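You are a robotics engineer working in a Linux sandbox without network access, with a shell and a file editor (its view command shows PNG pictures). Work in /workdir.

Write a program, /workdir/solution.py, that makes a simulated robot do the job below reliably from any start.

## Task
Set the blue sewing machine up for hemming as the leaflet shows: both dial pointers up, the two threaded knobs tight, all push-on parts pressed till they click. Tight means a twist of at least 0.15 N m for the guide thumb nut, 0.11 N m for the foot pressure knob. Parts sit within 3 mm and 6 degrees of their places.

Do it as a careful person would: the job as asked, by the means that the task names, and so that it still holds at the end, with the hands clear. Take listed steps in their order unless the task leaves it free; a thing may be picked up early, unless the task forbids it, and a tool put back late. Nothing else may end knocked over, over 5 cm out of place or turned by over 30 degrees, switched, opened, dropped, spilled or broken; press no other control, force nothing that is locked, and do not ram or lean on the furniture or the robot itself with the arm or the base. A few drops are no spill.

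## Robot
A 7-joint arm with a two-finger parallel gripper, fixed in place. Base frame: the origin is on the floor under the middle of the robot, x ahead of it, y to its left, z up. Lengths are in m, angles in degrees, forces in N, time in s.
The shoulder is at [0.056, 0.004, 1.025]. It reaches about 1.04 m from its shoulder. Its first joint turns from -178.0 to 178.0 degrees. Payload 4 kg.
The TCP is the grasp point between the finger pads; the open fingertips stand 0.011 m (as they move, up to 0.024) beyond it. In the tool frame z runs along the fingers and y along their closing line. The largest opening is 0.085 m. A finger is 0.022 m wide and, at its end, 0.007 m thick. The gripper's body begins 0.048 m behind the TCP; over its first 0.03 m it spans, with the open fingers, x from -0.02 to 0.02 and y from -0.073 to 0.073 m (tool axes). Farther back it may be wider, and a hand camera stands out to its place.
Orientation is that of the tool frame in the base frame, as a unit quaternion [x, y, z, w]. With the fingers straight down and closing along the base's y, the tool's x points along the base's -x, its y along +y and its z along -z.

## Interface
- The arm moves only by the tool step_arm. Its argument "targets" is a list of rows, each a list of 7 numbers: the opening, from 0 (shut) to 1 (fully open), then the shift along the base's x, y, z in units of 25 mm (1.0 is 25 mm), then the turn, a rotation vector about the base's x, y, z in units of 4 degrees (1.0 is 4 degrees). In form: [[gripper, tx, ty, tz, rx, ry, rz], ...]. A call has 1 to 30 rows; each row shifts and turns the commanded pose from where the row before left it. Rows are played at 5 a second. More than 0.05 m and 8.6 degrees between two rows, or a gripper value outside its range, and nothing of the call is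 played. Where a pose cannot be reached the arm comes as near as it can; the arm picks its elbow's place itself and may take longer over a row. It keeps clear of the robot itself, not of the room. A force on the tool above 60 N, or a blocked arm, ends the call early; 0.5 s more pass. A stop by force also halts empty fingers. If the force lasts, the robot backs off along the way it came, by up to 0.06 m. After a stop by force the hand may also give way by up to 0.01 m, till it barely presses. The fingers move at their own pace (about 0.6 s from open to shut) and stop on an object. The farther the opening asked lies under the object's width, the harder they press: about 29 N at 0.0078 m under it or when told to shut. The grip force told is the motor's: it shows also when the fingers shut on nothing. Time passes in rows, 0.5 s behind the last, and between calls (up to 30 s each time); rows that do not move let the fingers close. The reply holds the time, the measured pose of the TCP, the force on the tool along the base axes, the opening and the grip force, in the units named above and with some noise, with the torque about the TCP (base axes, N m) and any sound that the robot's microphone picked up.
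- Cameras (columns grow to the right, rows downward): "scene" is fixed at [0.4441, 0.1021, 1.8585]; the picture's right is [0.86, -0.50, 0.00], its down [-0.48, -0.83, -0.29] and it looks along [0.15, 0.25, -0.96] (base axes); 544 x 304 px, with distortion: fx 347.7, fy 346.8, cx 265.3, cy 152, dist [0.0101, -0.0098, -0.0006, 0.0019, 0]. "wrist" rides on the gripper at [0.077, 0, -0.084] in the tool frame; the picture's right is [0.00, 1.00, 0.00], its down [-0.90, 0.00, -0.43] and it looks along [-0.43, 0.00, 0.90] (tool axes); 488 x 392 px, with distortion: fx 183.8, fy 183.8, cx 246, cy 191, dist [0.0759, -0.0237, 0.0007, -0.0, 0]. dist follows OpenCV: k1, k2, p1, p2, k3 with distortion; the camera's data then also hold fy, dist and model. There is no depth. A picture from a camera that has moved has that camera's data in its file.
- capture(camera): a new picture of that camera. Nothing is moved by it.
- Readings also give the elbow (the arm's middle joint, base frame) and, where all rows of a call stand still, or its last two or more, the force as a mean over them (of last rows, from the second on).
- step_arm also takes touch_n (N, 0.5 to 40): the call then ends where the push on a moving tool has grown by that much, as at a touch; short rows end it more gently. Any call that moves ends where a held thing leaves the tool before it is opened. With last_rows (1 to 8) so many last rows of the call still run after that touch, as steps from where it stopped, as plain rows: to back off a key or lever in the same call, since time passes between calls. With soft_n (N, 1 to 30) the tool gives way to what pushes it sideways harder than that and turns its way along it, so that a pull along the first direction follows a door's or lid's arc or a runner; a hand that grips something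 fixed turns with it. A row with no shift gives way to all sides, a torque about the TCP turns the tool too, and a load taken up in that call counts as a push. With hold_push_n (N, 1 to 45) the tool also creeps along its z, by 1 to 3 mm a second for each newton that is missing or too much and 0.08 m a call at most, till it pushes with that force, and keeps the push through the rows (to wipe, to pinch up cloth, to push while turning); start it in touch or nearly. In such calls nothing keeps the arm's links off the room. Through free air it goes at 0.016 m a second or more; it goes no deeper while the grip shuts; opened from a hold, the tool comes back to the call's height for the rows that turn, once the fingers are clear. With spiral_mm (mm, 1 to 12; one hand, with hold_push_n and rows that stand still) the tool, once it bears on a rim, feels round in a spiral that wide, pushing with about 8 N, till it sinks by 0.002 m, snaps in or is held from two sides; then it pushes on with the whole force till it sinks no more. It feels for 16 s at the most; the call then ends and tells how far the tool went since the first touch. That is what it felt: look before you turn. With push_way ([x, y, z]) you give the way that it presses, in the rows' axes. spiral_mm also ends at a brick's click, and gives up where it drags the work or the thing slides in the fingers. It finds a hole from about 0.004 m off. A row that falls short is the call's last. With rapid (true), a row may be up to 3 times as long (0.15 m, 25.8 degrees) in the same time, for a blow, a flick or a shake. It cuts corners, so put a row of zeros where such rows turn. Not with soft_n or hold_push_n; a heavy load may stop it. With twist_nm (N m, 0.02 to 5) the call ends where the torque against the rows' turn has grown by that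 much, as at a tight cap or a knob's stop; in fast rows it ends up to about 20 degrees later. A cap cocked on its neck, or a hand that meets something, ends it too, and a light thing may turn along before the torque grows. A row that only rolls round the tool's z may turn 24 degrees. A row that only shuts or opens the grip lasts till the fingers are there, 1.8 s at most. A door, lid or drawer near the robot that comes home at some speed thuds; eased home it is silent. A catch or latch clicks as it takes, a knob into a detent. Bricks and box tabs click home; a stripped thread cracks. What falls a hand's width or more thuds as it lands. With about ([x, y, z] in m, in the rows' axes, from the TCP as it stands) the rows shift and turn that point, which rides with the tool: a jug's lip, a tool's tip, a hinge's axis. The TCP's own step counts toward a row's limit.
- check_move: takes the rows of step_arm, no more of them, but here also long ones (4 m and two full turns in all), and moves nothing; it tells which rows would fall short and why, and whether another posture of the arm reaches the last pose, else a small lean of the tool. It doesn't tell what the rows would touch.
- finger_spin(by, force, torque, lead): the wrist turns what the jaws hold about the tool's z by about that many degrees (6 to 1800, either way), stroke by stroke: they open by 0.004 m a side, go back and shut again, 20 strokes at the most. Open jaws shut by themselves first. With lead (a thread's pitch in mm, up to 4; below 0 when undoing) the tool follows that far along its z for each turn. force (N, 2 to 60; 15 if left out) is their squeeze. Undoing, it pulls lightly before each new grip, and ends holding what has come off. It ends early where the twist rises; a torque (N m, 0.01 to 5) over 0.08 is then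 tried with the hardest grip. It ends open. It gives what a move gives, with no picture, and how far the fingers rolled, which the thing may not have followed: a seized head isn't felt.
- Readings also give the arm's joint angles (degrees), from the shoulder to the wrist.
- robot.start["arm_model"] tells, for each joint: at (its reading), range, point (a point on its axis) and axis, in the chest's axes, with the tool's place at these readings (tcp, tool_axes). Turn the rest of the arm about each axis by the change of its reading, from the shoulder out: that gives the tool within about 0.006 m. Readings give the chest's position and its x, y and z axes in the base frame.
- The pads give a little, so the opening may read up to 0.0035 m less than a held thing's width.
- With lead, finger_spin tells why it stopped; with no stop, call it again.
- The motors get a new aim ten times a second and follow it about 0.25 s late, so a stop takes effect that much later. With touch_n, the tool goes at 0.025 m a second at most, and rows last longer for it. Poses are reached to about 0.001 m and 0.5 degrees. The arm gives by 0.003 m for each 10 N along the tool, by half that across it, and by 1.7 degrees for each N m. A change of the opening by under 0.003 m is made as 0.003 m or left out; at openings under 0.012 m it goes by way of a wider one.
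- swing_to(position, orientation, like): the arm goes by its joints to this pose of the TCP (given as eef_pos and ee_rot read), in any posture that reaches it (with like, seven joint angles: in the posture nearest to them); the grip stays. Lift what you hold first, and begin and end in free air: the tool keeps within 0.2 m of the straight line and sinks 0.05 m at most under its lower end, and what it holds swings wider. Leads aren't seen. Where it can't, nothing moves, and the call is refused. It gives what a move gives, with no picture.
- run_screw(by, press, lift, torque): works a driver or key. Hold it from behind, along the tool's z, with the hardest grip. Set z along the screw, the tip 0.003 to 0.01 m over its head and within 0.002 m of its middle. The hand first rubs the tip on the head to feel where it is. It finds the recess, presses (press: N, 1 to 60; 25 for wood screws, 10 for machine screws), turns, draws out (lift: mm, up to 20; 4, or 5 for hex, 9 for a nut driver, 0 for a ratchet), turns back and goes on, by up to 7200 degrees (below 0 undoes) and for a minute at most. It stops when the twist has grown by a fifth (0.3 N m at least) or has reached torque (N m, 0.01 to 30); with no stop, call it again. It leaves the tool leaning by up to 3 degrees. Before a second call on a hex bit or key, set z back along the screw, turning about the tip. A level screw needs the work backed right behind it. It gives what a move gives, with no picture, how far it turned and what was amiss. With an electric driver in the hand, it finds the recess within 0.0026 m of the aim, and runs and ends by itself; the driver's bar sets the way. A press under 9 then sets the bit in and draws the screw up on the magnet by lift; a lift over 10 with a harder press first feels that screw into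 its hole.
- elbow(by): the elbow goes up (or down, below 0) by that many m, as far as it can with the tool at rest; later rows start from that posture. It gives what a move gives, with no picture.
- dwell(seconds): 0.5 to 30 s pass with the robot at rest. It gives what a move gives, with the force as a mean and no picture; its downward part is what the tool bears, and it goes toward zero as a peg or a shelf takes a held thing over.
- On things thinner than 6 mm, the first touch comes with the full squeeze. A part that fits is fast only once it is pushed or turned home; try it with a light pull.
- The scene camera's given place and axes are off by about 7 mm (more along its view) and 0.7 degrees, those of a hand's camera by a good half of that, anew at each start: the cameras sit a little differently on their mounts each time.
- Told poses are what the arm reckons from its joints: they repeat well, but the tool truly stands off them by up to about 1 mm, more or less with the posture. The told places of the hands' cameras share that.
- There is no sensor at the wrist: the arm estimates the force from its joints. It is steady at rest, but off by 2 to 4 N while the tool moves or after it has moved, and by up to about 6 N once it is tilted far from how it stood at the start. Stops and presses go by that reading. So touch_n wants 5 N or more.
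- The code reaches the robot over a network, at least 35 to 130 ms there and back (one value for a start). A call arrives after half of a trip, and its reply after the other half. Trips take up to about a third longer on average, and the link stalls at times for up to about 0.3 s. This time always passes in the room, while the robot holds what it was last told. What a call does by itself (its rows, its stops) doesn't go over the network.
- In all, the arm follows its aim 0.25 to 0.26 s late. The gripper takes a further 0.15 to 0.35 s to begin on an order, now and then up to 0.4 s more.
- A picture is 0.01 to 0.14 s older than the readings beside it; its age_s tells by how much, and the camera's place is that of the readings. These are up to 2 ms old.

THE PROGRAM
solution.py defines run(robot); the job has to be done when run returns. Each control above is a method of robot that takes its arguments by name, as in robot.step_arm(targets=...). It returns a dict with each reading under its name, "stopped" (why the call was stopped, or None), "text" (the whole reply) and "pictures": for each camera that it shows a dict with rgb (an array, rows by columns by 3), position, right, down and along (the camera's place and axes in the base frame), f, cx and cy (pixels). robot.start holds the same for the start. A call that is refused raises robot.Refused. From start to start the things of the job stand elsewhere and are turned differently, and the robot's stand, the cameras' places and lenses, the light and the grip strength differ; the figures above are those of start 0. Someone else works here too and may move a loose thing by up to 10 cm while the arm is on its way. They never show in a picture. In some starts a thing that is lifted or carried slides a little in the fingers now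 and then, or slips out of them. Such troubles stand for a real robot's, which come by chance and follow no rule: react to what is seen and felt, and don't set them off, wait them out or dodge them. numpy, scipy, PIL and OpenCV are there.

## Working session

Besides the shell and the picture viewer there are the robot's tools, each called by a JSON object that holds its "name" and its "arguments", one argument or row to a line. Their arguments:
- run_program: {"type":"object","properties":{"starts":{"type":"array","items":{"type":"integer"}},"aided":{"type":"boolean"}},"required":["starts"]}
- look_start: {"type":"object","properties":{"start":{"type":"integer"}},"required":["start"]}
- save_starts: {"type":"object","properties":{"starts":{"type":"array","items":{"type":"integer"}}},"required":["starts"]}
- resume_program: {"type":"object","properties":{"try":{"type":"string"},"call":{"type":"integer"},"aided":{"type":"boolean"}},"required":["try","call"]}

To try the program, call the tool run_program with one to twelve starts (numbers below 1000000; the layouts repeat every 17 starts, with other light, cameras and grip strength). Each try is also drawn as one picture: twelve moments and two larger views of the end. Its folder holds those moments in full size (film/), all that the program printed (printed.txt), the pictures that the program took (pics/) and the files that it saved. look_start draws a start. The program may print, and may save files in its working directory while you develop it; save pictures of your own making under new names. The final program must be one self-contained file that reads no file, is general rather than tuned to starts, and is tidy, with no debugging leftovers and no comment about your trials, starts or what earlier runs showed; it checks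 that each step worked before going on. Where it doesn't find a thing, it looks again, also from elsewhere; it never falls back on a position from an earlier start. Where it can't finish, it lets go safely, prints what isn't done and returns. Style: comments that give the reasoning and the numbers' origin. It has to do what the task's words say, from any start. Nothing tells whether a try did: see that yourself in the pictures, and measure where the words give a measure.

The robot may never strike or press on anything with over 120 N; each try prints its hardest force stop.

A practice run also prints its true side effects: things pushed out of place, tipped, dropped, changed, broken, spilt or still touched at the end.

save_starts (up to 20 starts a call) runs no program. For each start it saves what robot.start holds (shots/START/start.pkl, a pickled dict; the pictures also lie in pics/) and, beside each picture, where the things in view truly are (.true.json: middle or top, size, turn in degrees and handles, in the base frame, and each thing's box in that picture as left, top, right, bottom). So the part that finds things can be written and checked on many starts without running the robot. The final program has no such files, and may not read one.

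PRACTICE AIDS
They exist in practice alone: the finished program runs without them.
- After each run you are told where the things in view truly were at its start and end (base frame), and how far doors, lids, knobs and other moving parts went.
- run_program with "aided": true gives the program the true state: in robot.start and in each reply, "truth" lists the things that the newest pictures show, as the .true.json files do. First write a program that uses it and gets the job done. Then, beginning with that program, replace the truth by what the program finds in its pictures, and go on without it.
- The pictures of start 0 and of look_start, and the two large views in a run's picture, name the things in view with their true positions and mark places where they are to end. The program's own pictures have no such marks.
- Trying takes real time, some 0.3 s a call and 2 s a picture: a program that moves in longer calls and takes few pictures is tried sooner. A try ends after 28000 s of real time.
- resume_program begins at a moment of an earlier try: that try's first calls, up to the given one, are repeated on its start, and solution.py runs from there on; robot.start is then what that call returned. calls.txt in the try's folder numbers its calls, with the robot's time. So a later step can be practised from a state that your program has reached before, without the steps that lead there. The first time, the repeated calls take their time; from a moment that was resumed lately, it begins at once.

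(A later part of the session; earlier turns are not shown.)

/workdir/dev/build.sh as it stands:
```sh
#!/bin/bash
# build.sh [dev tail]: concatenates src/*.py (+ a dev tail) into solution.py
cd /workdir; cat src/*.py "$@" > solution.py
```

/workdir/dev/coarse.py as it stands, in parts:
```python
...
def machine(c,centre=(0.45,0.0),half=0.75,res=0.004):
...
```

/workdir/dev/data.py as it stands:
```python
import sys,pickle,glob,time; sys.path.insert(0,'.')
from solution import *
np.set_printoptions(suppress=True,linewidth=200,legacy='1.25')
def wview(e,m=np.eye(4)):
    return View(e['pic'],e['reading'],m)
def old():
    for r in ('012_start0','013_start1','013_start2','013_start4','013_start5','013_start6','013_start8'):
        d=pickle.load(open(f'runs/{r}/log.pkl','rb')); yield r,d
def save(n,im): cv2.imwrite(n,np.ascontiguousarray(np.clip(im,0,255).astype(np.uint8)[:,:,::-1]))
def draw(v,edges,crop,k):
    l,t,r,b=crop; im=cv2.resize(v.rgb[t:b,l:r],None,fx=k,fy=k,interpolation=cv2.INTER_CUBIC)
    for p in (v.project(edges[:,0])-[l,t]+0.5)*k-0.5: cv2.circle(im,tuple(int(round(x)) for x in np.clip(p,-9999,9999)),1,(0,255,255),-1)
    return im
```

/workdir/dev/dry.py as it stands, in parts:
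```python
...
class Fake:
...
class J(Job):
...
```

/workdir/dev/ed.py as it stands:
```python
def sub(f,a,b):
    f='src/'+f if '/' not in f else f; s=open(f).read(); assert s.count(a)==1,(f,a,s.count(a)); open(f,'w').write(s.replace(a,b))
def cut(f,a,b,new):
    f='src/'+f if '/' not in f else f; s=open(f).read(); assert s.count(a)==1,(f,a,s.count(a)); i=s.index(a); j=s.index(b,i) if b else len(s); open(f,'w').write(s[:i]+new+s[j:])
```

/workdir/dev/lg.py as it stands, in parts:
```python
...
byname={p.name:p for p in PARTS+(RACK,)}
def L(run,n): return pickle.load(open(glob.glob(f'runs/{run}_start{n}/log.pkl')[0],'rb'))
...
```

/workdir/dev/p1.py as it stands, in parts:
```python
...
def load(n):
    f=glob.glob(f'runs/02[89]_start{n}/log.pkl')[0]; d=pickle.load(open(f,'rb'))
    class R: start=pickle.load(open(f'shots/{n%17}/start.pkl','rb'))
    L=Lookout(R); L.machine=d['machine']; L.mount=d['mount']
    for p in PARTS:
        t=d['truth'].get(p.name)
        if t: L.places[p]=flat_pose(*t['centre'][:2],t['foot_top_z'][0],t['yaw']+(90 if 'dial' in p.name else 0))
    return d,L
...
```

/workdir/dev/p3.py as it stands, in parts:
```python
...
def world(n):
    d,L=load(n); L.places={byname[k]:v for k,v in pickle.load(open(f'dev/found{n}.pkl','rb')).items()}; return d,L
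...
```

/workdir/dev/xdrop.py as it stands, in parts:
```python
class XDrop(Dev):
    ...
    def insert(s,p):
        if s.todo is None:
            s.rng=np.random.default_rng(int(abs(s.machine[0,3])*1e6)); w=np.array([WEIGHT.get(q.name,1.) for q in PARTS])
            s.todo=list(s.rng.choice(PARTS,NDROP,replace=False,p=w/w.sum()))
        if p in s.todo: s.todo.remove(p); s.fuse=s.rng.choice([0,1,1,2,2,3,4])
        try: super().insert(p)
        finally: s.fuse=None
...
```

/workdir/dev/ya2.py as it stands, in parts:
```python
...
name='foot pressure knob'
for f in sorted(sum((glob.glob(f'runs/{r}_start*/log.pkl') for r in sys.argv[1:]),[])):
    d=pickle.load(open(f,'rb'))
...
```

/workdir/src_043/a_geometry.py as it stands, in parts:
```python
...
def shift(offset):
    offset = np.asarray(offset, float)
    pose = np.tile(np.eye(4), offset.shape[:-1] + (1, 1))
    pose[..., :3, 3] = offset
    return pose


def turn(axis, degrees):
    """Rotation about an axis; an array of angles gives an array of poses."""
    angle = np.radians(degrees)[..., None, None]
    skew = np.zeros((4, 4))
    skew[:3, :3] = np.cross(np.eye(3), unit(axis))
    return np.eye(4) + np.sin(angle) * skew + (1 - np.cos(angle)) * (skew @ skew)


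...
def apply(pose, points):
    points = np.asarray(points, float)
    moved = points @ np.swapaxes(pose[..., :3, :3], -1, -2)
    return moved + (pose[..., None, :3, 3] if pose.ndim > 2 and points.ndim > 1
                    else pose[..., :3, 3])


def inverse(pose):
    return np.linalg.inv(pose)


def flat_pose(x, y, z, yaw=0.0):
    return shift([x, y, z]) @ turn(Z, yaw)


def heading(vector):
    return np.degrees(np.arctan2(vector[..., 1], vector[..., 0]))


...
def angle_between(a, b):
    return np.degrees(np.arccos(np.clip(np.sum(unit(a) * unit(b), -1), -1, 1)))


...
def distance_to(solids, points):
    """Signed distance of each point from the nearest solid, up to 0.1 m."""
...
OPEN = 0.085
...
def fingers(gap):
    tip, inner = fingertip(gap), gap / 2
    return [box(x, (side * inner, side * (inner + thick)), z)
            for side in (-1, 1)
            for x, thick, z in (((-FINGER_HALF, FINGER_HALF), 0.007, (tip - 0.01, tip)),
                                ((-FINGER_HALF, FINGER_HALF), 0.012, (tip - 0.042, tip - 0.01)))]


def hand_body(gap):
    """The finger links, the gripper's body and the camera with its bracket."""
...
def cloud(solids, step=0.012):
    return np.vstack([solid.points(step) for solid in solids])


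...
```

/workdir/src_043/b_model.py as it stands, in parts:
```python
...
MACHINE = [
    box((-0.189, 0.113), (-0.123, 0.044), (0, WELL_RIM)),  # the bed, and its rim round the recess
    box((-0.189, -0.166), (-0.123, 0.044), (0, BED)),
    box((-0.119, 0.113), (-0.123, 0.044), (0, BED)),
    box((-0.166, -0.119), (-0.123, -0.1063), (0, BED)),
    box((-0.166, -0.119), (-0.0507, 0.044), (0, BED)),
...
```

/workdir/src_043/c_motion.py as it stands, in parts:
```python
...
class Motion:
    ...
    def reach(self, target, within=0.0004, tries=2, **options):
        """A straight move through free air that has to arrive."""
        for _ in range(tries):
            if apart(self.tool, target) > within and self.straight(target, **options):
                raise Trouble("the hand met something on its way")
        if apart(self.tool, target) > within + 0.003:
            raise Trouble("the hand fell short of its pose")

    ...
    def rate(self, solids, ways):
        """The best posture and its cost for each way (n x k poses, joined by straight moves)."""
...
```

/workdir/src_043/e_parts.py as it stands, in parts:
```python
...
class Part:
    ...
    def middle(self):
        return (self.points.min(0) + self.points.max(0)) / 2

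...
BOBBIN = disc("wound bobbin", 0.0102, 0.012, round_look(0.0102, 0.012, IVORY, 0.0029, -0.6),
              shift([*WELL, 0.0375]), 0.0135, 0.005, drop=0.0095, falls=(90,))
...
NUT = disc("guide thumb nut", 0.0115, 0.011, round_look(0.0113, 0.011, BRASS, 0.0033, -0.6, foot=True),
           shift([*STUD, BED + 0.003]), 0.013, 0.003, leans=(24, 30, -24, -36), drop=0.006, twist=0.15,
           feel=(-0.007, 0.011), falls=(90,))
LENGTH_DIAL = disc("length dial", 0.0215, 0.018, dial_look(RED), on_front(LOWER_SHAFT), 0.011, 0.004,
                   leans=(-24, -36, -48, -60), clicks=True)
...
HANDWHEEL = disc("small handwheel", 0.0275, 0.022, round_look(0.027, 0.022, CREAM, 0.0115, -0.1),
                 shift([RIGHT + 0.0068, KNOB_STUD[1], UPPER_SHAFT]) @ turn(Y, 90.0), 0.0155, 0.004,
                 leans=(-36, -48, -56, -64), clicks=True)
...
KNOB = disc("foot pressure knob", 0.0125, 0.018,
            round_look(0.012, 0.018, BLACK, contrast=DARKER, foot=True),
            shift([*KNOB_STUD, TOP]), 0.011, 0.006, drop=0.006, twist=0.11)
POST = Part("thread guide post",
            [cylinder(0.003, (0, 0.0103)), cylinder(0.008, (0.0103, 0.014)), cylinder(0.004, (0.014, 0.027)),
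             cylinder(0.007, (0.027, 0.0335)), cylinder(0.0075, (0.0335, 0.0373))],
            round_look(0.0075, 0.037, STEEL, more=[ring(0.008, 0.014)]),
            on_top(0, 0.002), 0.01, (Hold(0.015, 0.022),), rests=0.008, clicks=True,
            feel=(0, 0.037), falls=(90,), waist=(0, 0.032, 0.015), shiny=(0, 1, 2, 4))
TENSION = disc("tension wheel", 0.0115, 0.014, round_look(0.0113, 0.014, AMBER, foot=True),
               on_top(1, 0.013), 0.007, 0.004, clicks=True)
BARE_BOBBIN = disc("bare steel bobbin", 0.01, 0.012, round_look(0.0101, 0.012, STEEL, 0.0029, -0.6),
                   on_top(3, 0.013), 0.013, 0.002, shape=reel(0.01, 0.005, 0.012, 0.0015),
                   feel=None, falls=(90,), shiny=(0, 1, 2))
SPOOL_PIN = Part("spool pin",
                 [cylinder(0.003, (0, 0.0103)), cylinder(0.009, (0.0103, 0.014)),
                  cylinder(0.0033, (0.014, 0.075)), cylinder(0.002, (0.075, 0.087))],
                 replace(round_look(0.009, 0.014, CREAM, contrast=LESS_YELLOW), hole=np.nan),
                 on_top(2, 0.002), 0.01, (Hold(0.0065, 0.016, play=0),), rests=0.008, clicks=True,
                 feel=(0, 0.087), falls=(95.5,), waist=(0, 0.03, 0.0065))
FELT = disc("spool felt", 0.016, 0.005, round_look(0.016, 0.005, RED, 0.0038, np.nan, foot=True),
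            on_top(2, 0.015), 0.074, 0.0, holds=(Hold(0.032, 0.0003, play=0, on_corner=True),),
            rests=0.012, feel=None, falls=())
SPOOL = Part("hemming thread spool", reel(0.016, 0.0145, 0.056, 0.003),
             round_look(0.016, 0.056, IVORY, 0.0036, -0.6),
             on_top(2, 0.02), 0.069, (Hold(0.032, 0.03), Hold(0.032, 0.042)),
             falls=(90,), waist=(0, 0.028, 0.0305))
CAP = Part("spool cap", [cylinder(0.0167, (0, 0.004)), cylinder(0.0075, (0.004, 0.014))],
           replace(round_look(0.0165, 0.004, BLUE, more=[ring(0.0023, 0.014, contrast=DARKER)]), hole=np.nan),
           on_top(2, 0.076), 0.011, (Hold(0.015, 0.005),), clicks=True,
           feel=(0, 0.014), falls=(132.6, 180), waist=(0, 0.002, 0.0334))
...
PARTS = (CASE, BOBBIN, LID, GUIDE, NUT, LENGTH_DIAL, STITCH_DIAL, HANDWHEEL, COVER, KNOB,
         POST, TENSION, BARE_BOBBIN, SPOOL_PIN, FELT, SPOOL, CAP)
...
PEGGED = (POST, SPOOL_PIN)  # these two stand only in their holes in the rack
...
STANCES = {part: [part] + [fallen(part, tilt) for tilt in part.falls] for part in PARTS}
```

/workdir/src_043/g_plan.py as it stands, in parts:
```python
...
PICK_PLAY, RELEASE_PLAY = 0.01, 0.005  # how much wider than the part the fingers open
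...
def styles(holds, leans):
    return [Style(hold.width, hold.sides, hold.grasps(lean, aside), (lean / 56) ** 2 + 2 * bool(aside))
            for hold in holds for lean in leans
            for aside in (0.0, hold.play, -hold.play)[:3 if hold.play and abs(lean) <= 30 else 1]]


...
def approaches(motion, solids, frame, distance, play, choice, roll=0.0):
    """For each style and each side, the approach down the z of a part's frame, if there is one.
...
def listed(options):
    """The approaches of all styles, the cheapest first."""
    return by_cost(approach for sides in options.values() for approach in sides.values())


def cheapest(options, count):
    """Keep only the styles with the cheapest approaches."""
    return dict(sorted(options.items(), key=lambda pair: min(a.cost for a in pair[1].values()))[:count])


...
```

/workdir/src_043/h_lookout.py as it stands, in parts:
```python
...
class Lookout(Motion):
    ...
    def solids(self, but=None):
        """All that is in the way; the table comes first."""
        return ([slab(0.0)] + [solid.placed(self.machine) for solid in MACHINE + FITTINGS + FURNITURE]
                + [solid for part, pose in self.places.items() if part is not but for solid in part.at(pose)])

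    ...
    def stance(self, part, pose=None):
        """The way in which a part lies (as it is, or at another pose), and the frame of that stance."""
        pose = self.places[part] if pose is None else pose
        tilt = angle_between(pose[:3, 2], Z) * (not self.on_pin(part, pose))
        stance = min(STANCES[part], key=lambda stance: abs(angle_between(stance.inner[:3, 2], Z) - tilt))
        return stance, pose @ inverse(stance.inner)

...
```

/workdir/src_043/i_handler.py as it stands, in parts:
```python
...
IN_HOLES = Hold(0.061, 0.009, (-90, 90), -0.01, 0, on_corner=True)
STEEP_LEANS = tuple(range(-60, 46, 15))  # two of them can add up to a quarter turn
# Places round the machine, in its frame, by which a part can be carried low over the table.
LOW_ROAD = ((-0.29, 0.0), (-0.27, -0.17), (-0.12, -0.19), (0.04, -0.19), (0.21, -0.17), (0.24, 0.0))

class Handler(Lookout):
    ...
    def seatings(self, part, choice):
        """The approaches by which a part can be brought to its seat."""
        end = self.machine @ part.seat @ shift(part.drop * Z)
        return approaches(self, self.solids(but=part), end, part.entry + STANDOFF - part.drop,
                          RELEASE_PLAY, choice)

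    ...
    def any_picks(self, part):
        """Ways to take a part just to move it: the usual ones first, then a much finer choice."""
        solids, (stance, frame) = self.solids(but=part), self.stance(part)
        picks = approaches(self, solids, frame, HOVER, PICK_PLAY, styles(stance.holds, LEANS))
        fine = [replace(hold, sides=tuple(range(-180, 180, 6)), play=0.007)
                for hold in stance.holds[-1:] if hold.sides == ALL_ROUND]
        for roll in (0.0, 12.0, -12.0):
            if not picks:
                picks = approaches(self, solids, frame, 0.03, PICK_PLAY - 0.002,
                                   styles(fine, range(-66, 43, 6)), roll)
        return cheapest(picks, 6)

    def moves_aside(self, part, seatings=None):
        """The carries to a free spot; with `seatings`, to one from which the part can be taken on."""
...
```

```bash
cd /workdir; export OMP_NUM_THREADS=1 OPENBLAS_NUM_THREADS=1; ls runs | sed 's/_start.*//' | sort | uniq -c | tail -12 | tr '\n' ' '; echo; cat dev/p3.py dev/xdrop.py; cat > dev/sl.py <<'E'
# sl.py runs : natural slips: where it left the hand, where it was found
import sys; sys.path.insert(0,'dev')
from lg import *
for f in sorted(sum((glob.glob(f'runs/{r}_start*/log.pkl') for r in sys.argv[1:]),[])):
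    d=pickle.load(open(f,'rb')); Mi=inverse(d['machine']) if d['machine'] is not None else None
    for i,l in enumerate(d['lines']):
        if 'slipped' in l:
            t=float(l.split()[0]); name=[k for k in byname if k in l][0]
            c=[c for c in d['calls'] if c['t']<t-0.6 and c['part']==name][-1]
            acc=next((x for x in d['lines'][i:] if 'ACCEPT '+name in x),'')
            later=[x.split(name)[1].strip()[:28] for x in d['lines'][i+1:] if 'TROUBLE '+name in x]
            print(f[5:8],f[14:-8],name[-10:],c['stack'][2:],c['c'][:2],(apply(Mi,c['tool'][:3,3])*1e3).round().astype(int),'->',re.sub(r'[\[\]\(\) ]|array','',acc.split('truth')[-1]),later[:2])
E
python3 dev/sl.py 034 040 043
```

```text
      5 029       1 030       5 031      12 032       6 033      12 034      12 035       6 039      12 040       1 041       1 042      12 043 
from p1 import *
byname={p.name:p for p in PARTS+(RACK,)}
def world(n):
    d,L=load(n); L.places={byname[k]:v for k,v in pickle.load(open(f'dev/found{n}.pkl','rb')).items()}; return d,L
if __name__=='__main__':
  for n in map(int,sys.argv[1:]):
    d,L=world(n); out=[]; t=time.time()
    for p in PARTS:
        so=L.solids(p); seat=L.machine@p.seat; st=styles(p.holds[:1],p.leans)
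        picks=grip_options(L,so,L.places[p],HOVER,PICK_PLAY,st)
        places=grip_options(L,so,seat@shift(p.drop*Z),p.entry+STANDOFF-p.drop,RELEASE_PLAY,st)
        c=carries(picks,places,seat,p.look.turns); mn=lambda o:min([v[1].min() for v in o.values()]+[np.inf])
        if not c or c[0].cost>7:
            a=grip_options(L,so,L.places[p],HOVER,PICK_PLAY,styles(p.holds,LEANS))
            out.append(f"{p.name.split()[-1] if 'bobbin' not in p.name and 'dial' not in p.name else p.name}: {c[0].cost if c else np.inf:.1f} pick {mn(picks):.1f} any {mn(a):.1f} place {mn(places):.1f}"+(f" at {(apply(inverse(L.machine),L.places[p][:3,3])[:2]*1e3).round()}" if mn(a)>5 else ''))
        L.places[p]=seat
    print(n,round(time.time()-t),' | '.join(out),flush=True)

class XDrop(Dev):
    """practice only: lets chosen parts go somewhere on their first carry; no screwing"""
    def __init__(s,r):
        super().__init__(r); s.todo=None; s.fuse=None
    def screw(s,p): pass
    def insert(s,p):
        if s.todo is None:
            s.rng=np.random.default_rng(int(abs(s.machine[0,3])*1e6)); w=np.array([WEIGHT.get(q.name,1.) for q in PARTS])
            s.todo=list(s.rng.choice(PARTS,NDROP,replace=False,p=w/w.sum()))
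        if p in s.todo: s.todo.remove(p); s.fuse=s.rng.choice([0,1,1,2,2,3,4])
        try: super().insert(p)
        finally: s.fuse=None
    def call(s,control,**a):
        if s.fuse is not None and s.held and 'travel' in s.stack:
            s.fuse-=1
            if s.fuse<0:
                s.fuse=None; P=inverse(s.machine)@s.tool@inverse(s.carry.grasp); s.note('DROP',s.held.name,(P[:3,3]*1e3).round(),round(angle_between(P[:3,2],Z)))
                way=-s.tool[:3,3]+apply(s.machine,[-.05,-.15,0]); way=unit(way*[1,1,0])*0+s.rng.normal(size=3)*[.15,.15,0]+[0,0,.2]; spin=s.rng.normal(size=3)*.25
                return super().call('step_arm',targets=[[(s.carry.width+.006)/OPEN,*way,*spin]]*4)
        return super().call(control,**a)
NDROP=6; WEIGHT={'thread guide post':5,'bare steel bobbin':5,'hem guide':4,'bobbin cover':3,'spool cap':2,'top cover':.5,'spool felt':.5}
DEV=XDrop
034 35 und bobbin insert/travel sw [-128 -195  116] ->  []
034 35 read spool make_way/put_down/travel sw [ 161 -164  117] ->  ['something lies where it was ', 'something lies where it was ']
034 40 top cover pick st [ -58 -220   78] ->  []
034 40 spool pin insert/travel sw [-273 -102  132] ->  []
034 40 read spool insert/travel st [166 156 158] ->  []
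034 41 bbin cover insert/travel sw [-142 -111  205] ->  ['the hand cannot get at it', 'the hand cannot get at it']
034 41 spool cap insert/travel sw [256 177 135] ->  []
034 43  handwheel pick st [192   6  82] ->  []
034 43 spool pin insert/travel sw [-44 -51 339] ->  ['the fingers did not get hold']
040 63 spool cap insert/travel sw [128 161 141] -> None []
043 78 read spool make_way/put_down/travel st [  9 137 171] -> 29,164,17,90 ['the hand cannot get at it', 'the hand cannot get at it']
043 80  thumb nut pick st [-241  -69   56] -> -234,-66,5,0 []
043 80  handwheel insert/travel sw [241   1 120] -> 239,5,11,0 []
043 87 top cover pick st [  49 -238   68] -> 21,-238,6,0 []
043 88 read spool insert/travel sw [ 200 -170  120] -> 113,-167,17,90 []
043 90 spool felt insert/travel sw [-236    8  337] -> -232,7,13,30 ['it was not where it had been']
043 91 hem guide pick st [-411 -130   87] -> -421,-118,8,0 []
043 91 guide post insert/travel sw [-240   44  177] -> -135,66,8,90 ['the hand cannot get at it', 'the hand cannot get at it']
```

```bash
cd /workdir; export OMP_NUM_THREADS=1 OPENBLAS_NUM_THREADS=1; cat src/a_geometry.py; cat dev/p1.py | head -30
```

```text
"""Set the blue sewing machine up for hemming, in the order of its leaflet.

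The machine is found in the scene picture and measured with the wrist camera,
whose seat on the hand is calibrated on the way. Each part is then looked at
from close by, gripped, fitted, and checked by its click or by touch. A part
that has been moved or has slipped is sought, set upright and taken again.

Lengths are in m and angles in degrees; poses are 4 x 4 matrices in the base
frame. The sizes of the machine, the parts and the hand were measured in
calibrated pictures.
"""
import re
from dataclasses import dataclass, field, replace
from functools import cached_property

import cv2
import numpy as np
from scipy.optimize import linear_sum_assignment
from scipy.sparse.csgraph import dijkstra
from scipy.spatial.transform import Rotation

X, Y, Z = np.eye(3)
TABLE = 0.74  # height of the table top, level with the foot of the arm


class Trouble(Exception):
    """A step did not work; it may be tried again."""


# ----------------------------------------------------------------- geometry

def unit(v):
    v = np.asarray(v, float)
    return v / np.maximum(np.linalg.norm(v, axis=-1, keepdims=True), 1e-12)


def shift(offset):
    offset = np.asarray(offset, float)
    pose = np.tile(np.eye(4), offset.shape[:-1] + (1, 1))
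    pose[..., :3, 3] = offset
    return pose


def turn(axis, degrees):
    """Rotation about an axis; an array of angles gives an array of poses."""
    angle = np.radians(degrees)[..., None, None]
    skew = np.zeros((4, 4))
    skew[:3, :3] = np.cross(np.eye(3), unit(axis))
    return np.eye(4) + np.sin(angle) * skew + (1 - np.cos(angle)) * (skew @ skew)


def nudge(change):
    """The pose for a shift and a rotation vector (radians), six numbers."""
    pose = shift(change[:3])
    pose[:3, :3] = Rotation.from_rotvec(change[3:6]).as_matrix()
    return pose


def apply(pose, points):
    points = np.asarray(points, float)
    moved = points @ np.swapaxes(pose[..., :3, :3], -1, -2)
    return moved + (pose[..., None, :3, 3] if pose.ndim > 2 and points.ndim > 1
                    else pose[..., :3, 3])


def inverse(pose):
    return np.linalg.inv(pose)


def flat_pose(x, y, z, yaw=0.0):
    return shift([x, y, z]) @ turn(Z, yaw)


def heading(vector):
    return np.degrees(np.arctan2(vector[..., 1], vector[..., 0]))


def wrap(degrees):
    return (degrees + 180) % 360 - 180


def angle_between(a, b):
    return np.degrees(np.arccos(np.clip(np.sum(unit(a) * unit(b), -1), -1, 1)))


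def apart(a, b):
    """How far two poses are from each other; a turn counts by its arc at 0.06 m."""
    error = inverse(a) @ b
    return max(np.linalg.norm(error[:3, 3]), 0.06 * Rotation.from_matrix(error[:3, :3]).magnitude())


def pointing_down(azimuth, lean):
    """The hand pointing down with its camera towards `azimuth`. It leans about
    the closing line, its back towards the camera's side if `lean` is above 0."""
    return turn(Z, azimuth) @ turn(Y, lean) @ turn(X, 180.0)


@dataclass
class Solid:
    """A box; `rounding` of its edges along z makes it a cylinder."""
    frame: np.ndarray
    half: np.ndarray
    rounding: float = 0.0

    def distance(self, points):
        beyond = np.abs((points - self.frame[:3, 3]) @ self.frame[:3, :3]) - self.half
        x, y, z = beyond[..., 0] + self.rounding, beyond[..., 1] + self.rounding, beyond[..., 2]
        side = (np.hypot(np.maximum(x, 0), np.maximum(y, 0))
                + np.minimum(np.maximum(x, y), 0) - self.rounding)
        return (np.hypot(np.maximum(side, 0), np.maximum(z, 0))
                + np.minimum(np.maximum(side, z), 0))

    def placed(self, pose):
        return Solid(pose @ self.frame, self.half, self.rounding)

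    def points(self, step=0.012):
        """A grid of points that fills the solid out to its surface."""
        ticks = [np.linspace(-h, h, int(np.ceil(2 * h / step)) + 1) for h in self.half]
        grid = np.stack(np.meshgrid(*ticks), -1).reshape(-1, 3)
        if self.rounding:
            radius = np.maximum(np.hypot(grid[:, 0], grid[:, 1]), self.rounding)
            grid[:, :2] *= (self.rounding / radius)[:, None]
        return apply(self.frame, grid)


def box(x, y, z):
    """A box from its (low, high) limits along each axis."""
    limits = np.sort(np.array([x, y, z], float))
    return Solid(shift(limits.mean(1)), (limits[:, 1] - limits[:, 0]) / 2)


def cylinder(radius, z, x=0.0, y=0.0):
    return Solid(shift([x, y, np.mean(z)]), np.array([radius, radius, (z[1] - z[0]) / 2]), radius)


def distance_to(solids, points):
    """Signed distance of each point from the nearest solid, up to 0.1 m."""
    nearest = np.full(points.shape[:-1], 0.1)
    cloud = points.reshape(-1, 3)
    middle = (cloud.max(0) + cloud.min(0)) / 2
    spread = np.linalg.norm(cloud.max(0) - middle)
    for solid in solids:
        if solid.distance(middle) < spread + 0.1:
            nearest = np.minimum(nearest, solid.distance(points))
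    return nearest


# ------------------------------------------------------------- hand and arm

OPEN = 0.085
FINGER_HALF = 0.011
CAMERA = shift([0.077, 0, -0.084]) @ turn(Y, -25.5) @ turn(Z, 90.0)


def fingertip(gap):
    """How far the fingertips stand beyond the TCP. They ride on 57 mm links,
    which gives the stated 11 mm when open and 24 mm when shut."""
    swing = np.arcsin(gap / 2 / 0.0571 - 0.096)
    return 0.011 + 0.0571 * (np.cos(swing) - 0.7627)


def fingers(gap):
    tip, inner = fingertip(gap), gap / 2
    return [box(x, (side * inner, side * (inner + thick)), z)
            for side in (-1, 1)
            for x, thick, z in (((-FINGER_HALF, FINGER_HALF), 0.007, (tip - 0.01, tip)),
                                ((-FINGER_HALF, FINGER_HALF), 0.012, (tip - 0.042, tip - 0.01)))]


def hand_body(gap):
    """The finger links, the gripper's body and the camera with its bracket."""
    tip, inner = fingertip(gap), gap / 2
    elbow = 0.061 + 0.012 * gap / OPEN
    knuckle = inner + 0.028
    links = [box((-0.018, 0.018), (side * min(inner, 0.02 if k else 1), side * out), z)
             for side in (-1, 1)
             for k, (out, z) in enumerate((
                 (knuckle, (tip - 0.058, tip - 0.042)),
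                 ((knuckle + elbow) / 2 + 0.004, (tip - 0.076, tip - 0.058)),
                 (elbow, (tip - 0.102, tip - 0.076))))]
    return links + [box((-0.02, 0.02), (-0.025, 0.025), (-0.1, -0.048)),
                    cylinder(0.038, (-0.17, -0.098)),
                    box((-0.056, -0.036), (-0.014, 0.014), (-0.12, -0.083)),
                    box((0.05, 0.097), (-0.014, 0.014), (-0.118, -0.083)),
                    box((0.036, 0.077), (-0.046, 0.046), (-0.172, -0.135))]


def cloud(solids, step=0.012):
    return np.vstack([solid.points(step) for solid in solids])


class Kinematics:
    """The arm from robot.start["arm_model"]: shoulder and wrist are nearly ball joints."""

    SWIVELS = np.arange(-60.0, 61.0, 10.0)

    def __init__(self, start):
        model, chest = start["arm_model"], np.array(start["chest position"])
        self.at, self.range = np.array(model["at"]), np.array(model["range"])
        self.points, self.axes = np.array(model["point"]) + chest, unit(model["axis"])
        self.tool = shift(np.array(model["tcp"]) + chest)
        self.tool[:3, :3] = Rotation.from_matrix(np.array(model["tool_axes"]).T).as_matrix()
        self.shoulder = np.array([*self.points[0, :2], self.points[1, 2]])
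        chain = [self.points[1], self.points[3], self.points[5], self.tool[:3, 3]]
        self.upper, self.fore, self.hand = np.linalg.norm(np.diff(chain, axis=0), axis=1)

    def forward(self, q):
        """Tool poses, joint points and joint axes for postures (n x 7)."""
        pose = np.tile(np.eye(4), (len(q), 1, 1))
        points, axes = [], []
        for joint, (point, axis) in enumerate(zip(self.points, self.axes)):
            points.append(apply(pose, point))
            axes.append(pose[:, :3, :3] @ axis)
            pose = pose @ shift(point) @ turn(axis, q[:, joint] - self.at[joint]) @ shift(-point)
        return pose @ self.tool, np.stack(points, 1), np.stack(axes, 1)

    def refine(self, q, targets, rounds=8):
        """Postures near q that come as close to the target poses as the joints allow."""
        for _ in range(rounds):
            tool, points, axes = self.forward(q)
            spin = Rotation.from_matrix(targets[:, :3, :3] @ np.swapaxes(tool[:, :3, :3], 1, 2))
            error = np.hstack([targets[:, :3, 3] - tool[:, :3, 3], 0.3 * spin.as_rotvec()])
            rates = np.concatenate([np.cross(axes, tool[:, None, :3, 3] - points), 0.3 * axes], 2)
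            normal = np.swapaxes(rates, 1, 2) @ rates + 2e-4 * np.eye(6)
            change = np.degrees(rates @ np.linalg.solve(normal, error[..., None]))[..., 0]
            change /= np.maximum(1, np.abs(change).max(1, keepdims=True) / 15)
            q = np.clip(q + change, self.range[:, 0] + 2, self.range[:, 1] - 2)
        return q

    def postures(self, targets):
        """Elbow-up postures for poses (n x 4 x 4) with their costs, in closed form:
        one for each swivel of the elbow and each side to which the wrist can bend."""
        span = targets[:, :3, 3] - self.hand * targets[:, :3, 2] - self.shoulder
        reach, along = np.linalg.norm(span, axis=1)[:, None], unit(span)
        bend = (reach ** 2 - self.upper ** 2 - self.fore ** 2) / (2 * self.upper * self.fore)
        rise = (reach ** 2 + self.upper ** 2 - self.fore ** 2) / (2 * self.upper * reach)
        rise = np.arccos(np.clip(rise, -1, 1))[..., None]
        side = unit(np.cross(Z, along))
        swivel = np.radians(self.SWIVELS)[None, :, None]
        out = np.cos(swivel) * np.cross(along, side)[:, None] + np.sin(swivel) * side[:, None]
        upper = np.cos(rise) * along[:, None] + np.sin(rise) * out
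        q1, q2 = heading(upper), angle_between(upper, Z)
        frame = turn(Z, q1) @ turn(Y, q2)
        q3 = -heading(np.einsum("nsi,nsij->nsj", span[:, None] - self.upper * upper,
                                frame[..., :3, :3]))
        q4 = np.degrees(np.arccos(np.clip(bend, -1, 1))) + 0 * q3
        frame = frame @ turn(Z, -q3) @ turn(Y, q4)
        wrist = np.swapaxes(frame[..., :3, :3], -1, -2) @ (targets @ turn(Z, 180.0))[:, None, :3, :3]
        q5, q6 = -heading(wrist[..., :, 2]), angle_between(wrist[..., :, 2], Z)
        q7 = wrap(heading(wrist[..., 2, :]) + 180)
        q = np.concatenate([np.stack([q1, q2, q3, q4, q5, q6, q7], -1),
                            np.stack([q1, q2, q3, q4, wrap(q5 + 180), -q6, wrap(q7 + 180)], -1)], 1)
        # Near the stretched elbow and the straight wrist small moves need big joint turns.
        margin = np.minimum(q - self.range[:, 0], self.range[:, 1] - q)
        margin[..., 3] = np.minimum(margin[..., 3], q[..., 3] - 12)
        margin[..., 5] = np.minimum(margin[..., 5], np.abs(q[..., 5]) - 5)
        cost = ((np.maximum(0, 1 - margin / 20) ** 2).sum(-1) * 2
                + (np.tile(self.SWIVELS, 2) / 50) ** 2 + (q[..., 5] < 0))
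        # The scene camera's pole stands behind the shoulder.
        usable = (margin.min(-1) > 4) & (np.abs(q[..., 0]) < 125) & (np.abs(q[..., 2]) < 100)
        return q, np.where(usable, cost, np.inf)

    def link_clearance(self, solids, q):
        """Room between the solids and the arm's links, which taper at the wrist."""
        points = self.forward(q)[1]
        share = np.linspace(0, 1, 7)[None, :, None]
        spine = np.concatenate([points[:, a, None] * (1 - share) + points[:, b, None] * share
                                for a, b in ((2, 3), (3, 5), (5, 6))], 1)
        radius = np.r_[np.full(14, 0.058), 0.058, 0.052, 0.046, np.full(4, 0.04)]
        return (distance_to(solids, spine) - radius).min(1)
from data import *
import solution as S
def load(n):
    f=glob.glob(f'runs/02[89]_start{n}/log.pkl')[0]; d=pickle.load(open(f,'rb'))
    class R: start=pickle.load(open(f'shots/{n%17}/start.pkl','rb'))
    L=Lookout(R); L.machine=d['machine']; L.mount=d['mount']
    for p in PARTS:
        t=d['truth'].get(p.name)
        if t: L.places[p]=flat_pose(*t['centre'][:2],t['foot_top_z'][0],t['yaw']+(90 if 'dial' in p.name else 0))
    return d,L
if __name__=='__main__':
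  for n,name in ((17,'length dial'),(18,'bobbin case'),(18,'tension wheel'),(20,'wound bobbin'),(23,'hemming thread spool'),(28,'spool pin')):
    d,L=load(n); p=[p for p in PARTS if p.name==name][0]
    order=[q.name for q in PARTS]; prev=[e for e in d['log'] if e['tag'] not in order or order.index(e['tag'])<order.index(name)][-1]
    L.reading=prev['reading']; so=L.solids(p); op=min(OPEN,p.width+0.016); T=L.places[p]
    o=grip_options(L,so,p,T,HOVER,op,p.leans); c=carries(p,o,o,T,True)[0]
    tg=shift(HOVER*Z)@T@c.grasp; goal=L.arm.refine(c.pick_posture[None],tg[None])[0]
    pts=cloud(fingers(L.gap)+hand_body(L.gap),0.014)
    print(n,name,prev['tag'],L.gap,c.cost,L.joints.round(),goal.round(),L.clearance(L.solids(),np.array([L.joints,goal]),pts).round(3),L.arm.link_clearance(L.solids(),np.array([L.joints,goal])).round(3),end=' '); t=time.time(); r=L.route(L.solids(),L.joints,goal,pts); print([x[2] for x in r],round(time.time()-t,1))
```

```bash
cd /workdir; export OMP_NUM_THREADS=1 OPENBLAS_NUM_THREADS=1; dev/build.sh; cat > dev/reach.py <<'E'
# reach.py seed count : can fallen parts near/behind the machine be picked / touched?
from dry import *
def case(rng):
    n=int(rng.integers(17,34)); d,L=world(n); f=Fake(n); j=J(f); f.job=j; j.machine=L.machine; j.places=dict(L.places)
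    p=[POST,SPOOL,BARE_BOBBIN,SPOOL_PIN,TENSION,KNOB,CAP,HANDWHEEL,FELT,NUT,BOBBIN,LENGTH_DIAL][rng.integers(12)]
    for q in PARTS[:PARTS.index(p)]: j.places[q]=j.machine@q.seat; j.fitted.append(q)
    st=STANCES[p][rng.integers(int(p in PEGGED),len(STANCES[p]))]
    while True:
        x,y=rng.uniform(-.3,.25),rng.uniform(-.2,.2)
        if y<0.04 and distance_to(MACHINE,np.array([[x,y,.005]]))[0]>.05: continue
        fr=j.machine@flat_pose(x,y,0,rng.uniform(-180,180))
        if distance_to(j.solids(but=p)[1:],apply(fr,st.points)).min()>0.001: break
    j.places[p]=fr@st.inner
    return n,j,p,st,fr,(x,y)
def touchable(j,p,st,fr,N=1500):
    rng=np.random.default_rng(0); so=j.solids(but=p)
    tilt=np.sqrt(rng.random(N))*70; az=rng.uniform(-180,180,N)
    T=turn(Z,az)@turn(Y,tilt)@turn(Z,rng.uniform(-180,180,N))@turn(X,180.)
    tips=cloud(fingers(0.0)[0::2],1.0); P=apply(T,tips); low=P[np.arange(N),P[:,:,2].argmin(1)]
    T[:,:3,3]=apply(fr,np.r_[st.middle[:2],st.height])-low
    ways=np.stack([shift(.03*Z)@T,T],1); q,c=j.rate(so,ways); k=np.flatnonzero(np.isfinite(c))
    if not len(k): return 0
    pts=cloud(fingers(0.)+hand_body(0.),.012)
    return int((distance_to(so,apply(ways[k].reshape(-1,4,4),pts)).reshape(len(k),-1).min(1)>.003).sum())
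if __name__=='__main__':
    rng=np.random.default_rng(int(sys.argv[1])); R=[]
    for i in range(int(sys.argv[2])):
        n,j,p,st,fr,xy=case(rng); t=time.time(); a=bool(j.any_picks(p)); t=time.time()-t
        b=99 if a else touchable(j,p,st,fr)
        R.append((a,b>0))
        if not a: print(i,n,p.name[-10:],round(angle_between(st.inner[:3,2],Z)),np.round(np.array(xy)*1e3),'touch',b,f'{t:.0f}s',flush=True)
    print(np.mean(R,0))
E
(timeout 280 python3 dev/reach.py 1 100 > /tmp/rA.txt 2>&1 &); timeout 280 python3 dev/reach.py 2 100 > /tmp/rB.txt 2>&1; sleep 5; cat /tmp/rA.txt /tmp/rB.txt
```

```text
5 21 spool pin 96 [ 43. 111.] touch 37 0s
7 30 spool pin 96 [162.   4.] touch 145 0s
10 20 und bobbin 90 [55. 88.] touch 1 0s
26 26 spool pin 96 [-82. 176.] touch 67 0s
32 23 spool cap 133 [-197.   70.] touch 53 0s
43 21 spool cap 133 [-80. 179.] touch 61 0s
59 32 spool cap 133 [  5. 170.] touch 102 0s
65 28 und bobbin 90 [135.  70.] touch 33 0s
68 27 read spool 0 [-120.   87.] touch 0 6s
87 25 spool pin 96 [-171.  140.] touch 78 0s
89 17 read spool 90 [-141.   88.] touch 43 0s
90 30 spool pin 96 [160. 173.] touch 76 0s
[0.88 0.99]
0 31 spool pin 96 [ 48. 187.] touch 14 0s
10 17 guide post 90 [-175.   76.] touch 117 0s
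14 30 spool pin 96 [-49.  67.] touch 8 0s
22 33 und bobbin 90 [45. 77.] touch 3 0s
23 28 eel bobbin 90 [91. 95.] touch 0 0s
30 21 read spool 90 [ 29. 196.] touch 9 0s
35 31 ssure knob 90 [148.  75.] touch 30 0s
53 33 spool pin 96 [ 37. 135.] touch 88 0s
59 18 spool pin 96 [209.  41.] touch 83 0s
73 18 eel bobbin 0 [127.  68.] touch 0 6s
75 21  handwheel 0 [152.  48.] touch 32 6s
78 23 und bobbin 90 [ 27. 192.] touch 31 0s
79 23 read spool 90 [-195.  195.] touch 73 0s
80 26 eel bobbin 90 [-3. 72.] touch 10 0s
85 18 sion wheel 90 [-219.   26.] touch 70 0s
87 31 read spool 90 [-227.  -97.] touch 432 0s
88 21  handwheel 180 [86. 77.] touch 12 6s
92 21  handwheel 180 [90. 73.] touch 5 6s
[0.82 0.98]
```

```bash
cd /workdir; export OMP_NUM_THREADS=1 OPENBLAS_NUM_THREADS=1; python3 - <<'E'
import sys; sys.path.insert(0,'dev')
from ed import *
sub('src/i_handler.py','''                                   styles(fine, range(-66, 43, 6)), roll)
        return cheapest(picks, 6)
''','''                                   styles(fine, FINE_LEANS), roll)
        # A fallen part can also be taken askew: it swings into line as the pads close.
        for skew in (0, 15, -15, 30, -30, 45, -45, 60, -60) if stance.keyed and stance is not part else ():
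            for hold in stance.holds if min((side.cost for side in listed(picks)), default=np.inf) > 4 else ():
                x, y, _ = apply(turn(Z, -hold.sides[0]) @ shift(-hold.x * X) @ turn(Z, -skew), stance.points).T
                gap = 2 * np.abs(y[np.abs(x) < 0.02]).max() + PICK_PLAY - 0.002
                if gap < OPEN:
                    picks |= approaches(self, solids, frame @ turn(Z, skew), 0.03, gap - hold.width,
                                        styles([hold], FINE_LEANS))
        return cheapest(picks, 6)
''')
sub('src/i_handler.py','''STEEP_LEANS = tuple(range(-60, 46, 15))  # two of them can add up to a quarter turn
''','''STEEP_LEANS = tuple(range(-60, 46, 15))  # two of them can add up to a quarter turn
FINE_LEANS = tuple(range(-66, 43, 6))
''')
E
python3 --version; dev/build.sh
(timeout 280 python3 dev/reach.py 1 100 > /tmp/rA.txt 2>&1 &); timeout 280 python3 dev/reach.py 2 100 > /tmp/rB.txt 2>&1; sleep 5; cat /tmp/rA.txt /tmp/rB.txt
```

```text
Python 3.13.15
10 20 und bobbin 90 [55. 88.] touch 1 4s
68 27 read spool 0 [-120.   87.] touch 0 5s
[0.98 0.99]
14 30 spool pin 96 [-49.  67.] touch 8 2s
22 33 und bobbin 90 [45. 77.] touch 3 4s
23 28 eel bobbin 90 [91. 95.] touch 0 4s
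59 18 spool pin 96 [209.  41.] touch 83 2s
73 18 eel bobbin 0 [127.  68.] touch 0 5s
75 21  handwheel 0 [152.  48.] touch 32 6s
88 21  handwheel 180 [86. 77.] touch 12 5s
92 21  handwheel 180 [90. 73.] touch 5 5s
[0.92 0.98]
```

```bash
cd /workdir; export OMP_NUM_THREADS=1 OPENBLAS_NUM_THREADS=1; cat dev/mkres.py dev/xtight.py | head -80; cat > dev/rc.py <<'E'
import sys; sys.path.insert(0,'dev')
from dry import *
import lg
for run,n,p,t in (('043',78,SPOOL,1769),('043',91,POST,1649),('043',91,POST,3376)):
    d=lg.L(run,n); f=Fake(n); f.start=d['start']; j=J(f); f.job=j; j.machine=d['machine']
    e=[e for e in d['log'] if e['reading']['time_s']<t][-1]; j.places={byname[k]:v for k,v in e['places'].items()}; j.fitted=[byname[k] for k in e['fitted']]
    s=[s for s in d['sights'] if s['t']<t+1][-1]; j.places[p]=s['found'][0][0]; Mi=inverse(j.machine); st,fr=j.stance(p)
    print(p.name,(Mi@fr)[:3,3].round(3),round(heading((Mi@fr)[:3,0])),'touch',__import__('reach').touchable(j,p,st,fr))
    t0=time.time(); a=listed(j.any_picks(p))
    for x in a[:4]: print('  ',round(x.cost,1),round(x.gap*1e3),(Mi@x.tool)[:3,2].round(2),(Mi@x.tool)[:3,1].round(2),x.posture.round())
    se=j.seatings(p,styles(p.holds[:1],p.leans)); m=j.moves_aside(p,cheapest(se,4)); print(len(m),m and (m[0].cost,(Mi@m[0].places[0].tool)[:3,3].round(3)),round(time.time()-t0))
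E
python3 dev/rc.py
```

```text
# mkres.py run start time : state of a logged try at that time, as literals -> dev/res_state.py
import sys; sys.path.insert(0,'dev')
from lg import *
d=L(*sys.argv[1:3]); t=float(sys.argv[3]); e=[e for e in d['log'] if e['reading']['time_s']>t][0]
st={k:d['start'][k] for k in ('arm_model','chest position')}
open('dev/res_state.py','w').write(f"\nSTATE={dict(machine=d['machine'].tolist(),mount=d['mount'].tolist(),table=d['table'].tolist(),places={k:v.tolist() for k,v in e['places'].items()},fitted=e['fitted'],start=st)!r}\n")
print(e['tag'],e['fitted'])

class XT(Dev):
    def __init__(s,r):
        r.start.update(STATE['start']); super().__init__(r); by={p.name:p for p in PARTS+(RACK,)}
        s.machine,s.mount,s.table=(np.array(STATE[k]) for k in('machine','mount','table')); s.places={by[k]:np.array(v) for k,v in STATE['places'].items()}; s.fitted=[by[k] for k in STATE['fitted']]
        s.opening=s.gap; s.squeeze=None; s.show=False
    def yaw(s):
        for cam in ('wrist','scene'):
            t=[t for t in s.robot.r.capture(camera=cam).get('truth') or [] if t['name']==s.part.name]
            if t: return t[0]['yaw']
    def grip(s,o):
        if o==0 and s.squeeze and 'wind' in s.stack: o=s.part.holds[0].width-s.squeeze
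        was=s.opening; ff=s.reading['finger_force']; T=s.reading['torque'][2]; g=s.gap; super().grip(o)
        if s.show and o>was and 'wind' in s.stack: print(f"[{ff:.0f}N g{g*1e3:.1f} {T:.2f} {s.yaw()}]",end=' ')
    def run(s):
        p=s.part=s.fitted[-1]; stroke,approach=s.stroke_plan(p); print(len(stroke),angle_between(stroke[0][:3,2],-Z),approach.cost,s.yaw())
        TEST(s,p,stroke,approach)
def TEST(s,p,stroke,approach):
    s.wind(stroke,approach,0.0063,5); print(s.yaw()); s.show=True
    for sq,turns in ((0.0025,2),(0.0038,1),(0.0048,1),(0.0058,1),(0.0068,1),(None,2)):
        s.squeeze=sq; s.wind(stroke,approach,0.0013 if sq==0.0025 else 0.0003,turns); print()
    if p is KNOB:
        o=listed(approaches(s,s.solids(but=p),s.places[p],0.03,0.01,styles([Hold(0.025,0.008)],(0,)))); a=s.go_before(o); s.come_in(a.tool,a.way)
        for tq in (0.11,0.15,0.2,0.3):
            s.call('finger_spin',by=90,force=60,torque=tq,lead=1.0); print(tq,s.calls[-1]['text'],s.yaw())
DEV=XT
hemming thread spool [0.03  0.164 0.   ] -140 touch 48
   0.8 70 [-0.48  0.34 -0.81] [0.57 0.82 0.  ] [ 38.  74.  -0.  33. -37.  60.  77.]
   0.9 70 [-0.55  0.38 -0.74] [-0.57 -0.82  0.  ] [ 36.  73.  -0.  39. -46.  56. -93.]
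   0.9 70 [-0.55  0.38 -0.74] [0.57 0.82 0.  ] [ 36.  73.  -0.  39. -46.  56.  87.]
   1.0 70 [-0.41  0.29 -0.87] [0.57 0.82 0.  ] [ 40.  77.  -0.  24. -28.  66.  68.]
3 (1.2565843406562525, array([ 0.233, -0.132,  0.028])) 10
thread guide post [-0.123  0.071  0.   ] 19 touch 11
   3.8 51 [-0.06 -0.3  -0.95] [ 0.98 -0.19  0.  ] [ 27.  77.  -0.  18. -11.  99. -38.]
1 (3.8970945083755475, array([-0.248, -0.223,  0.027])) 17
thread guide post [-0.113  0.056  0.   ] 7 touch 0
0 [] 9
```

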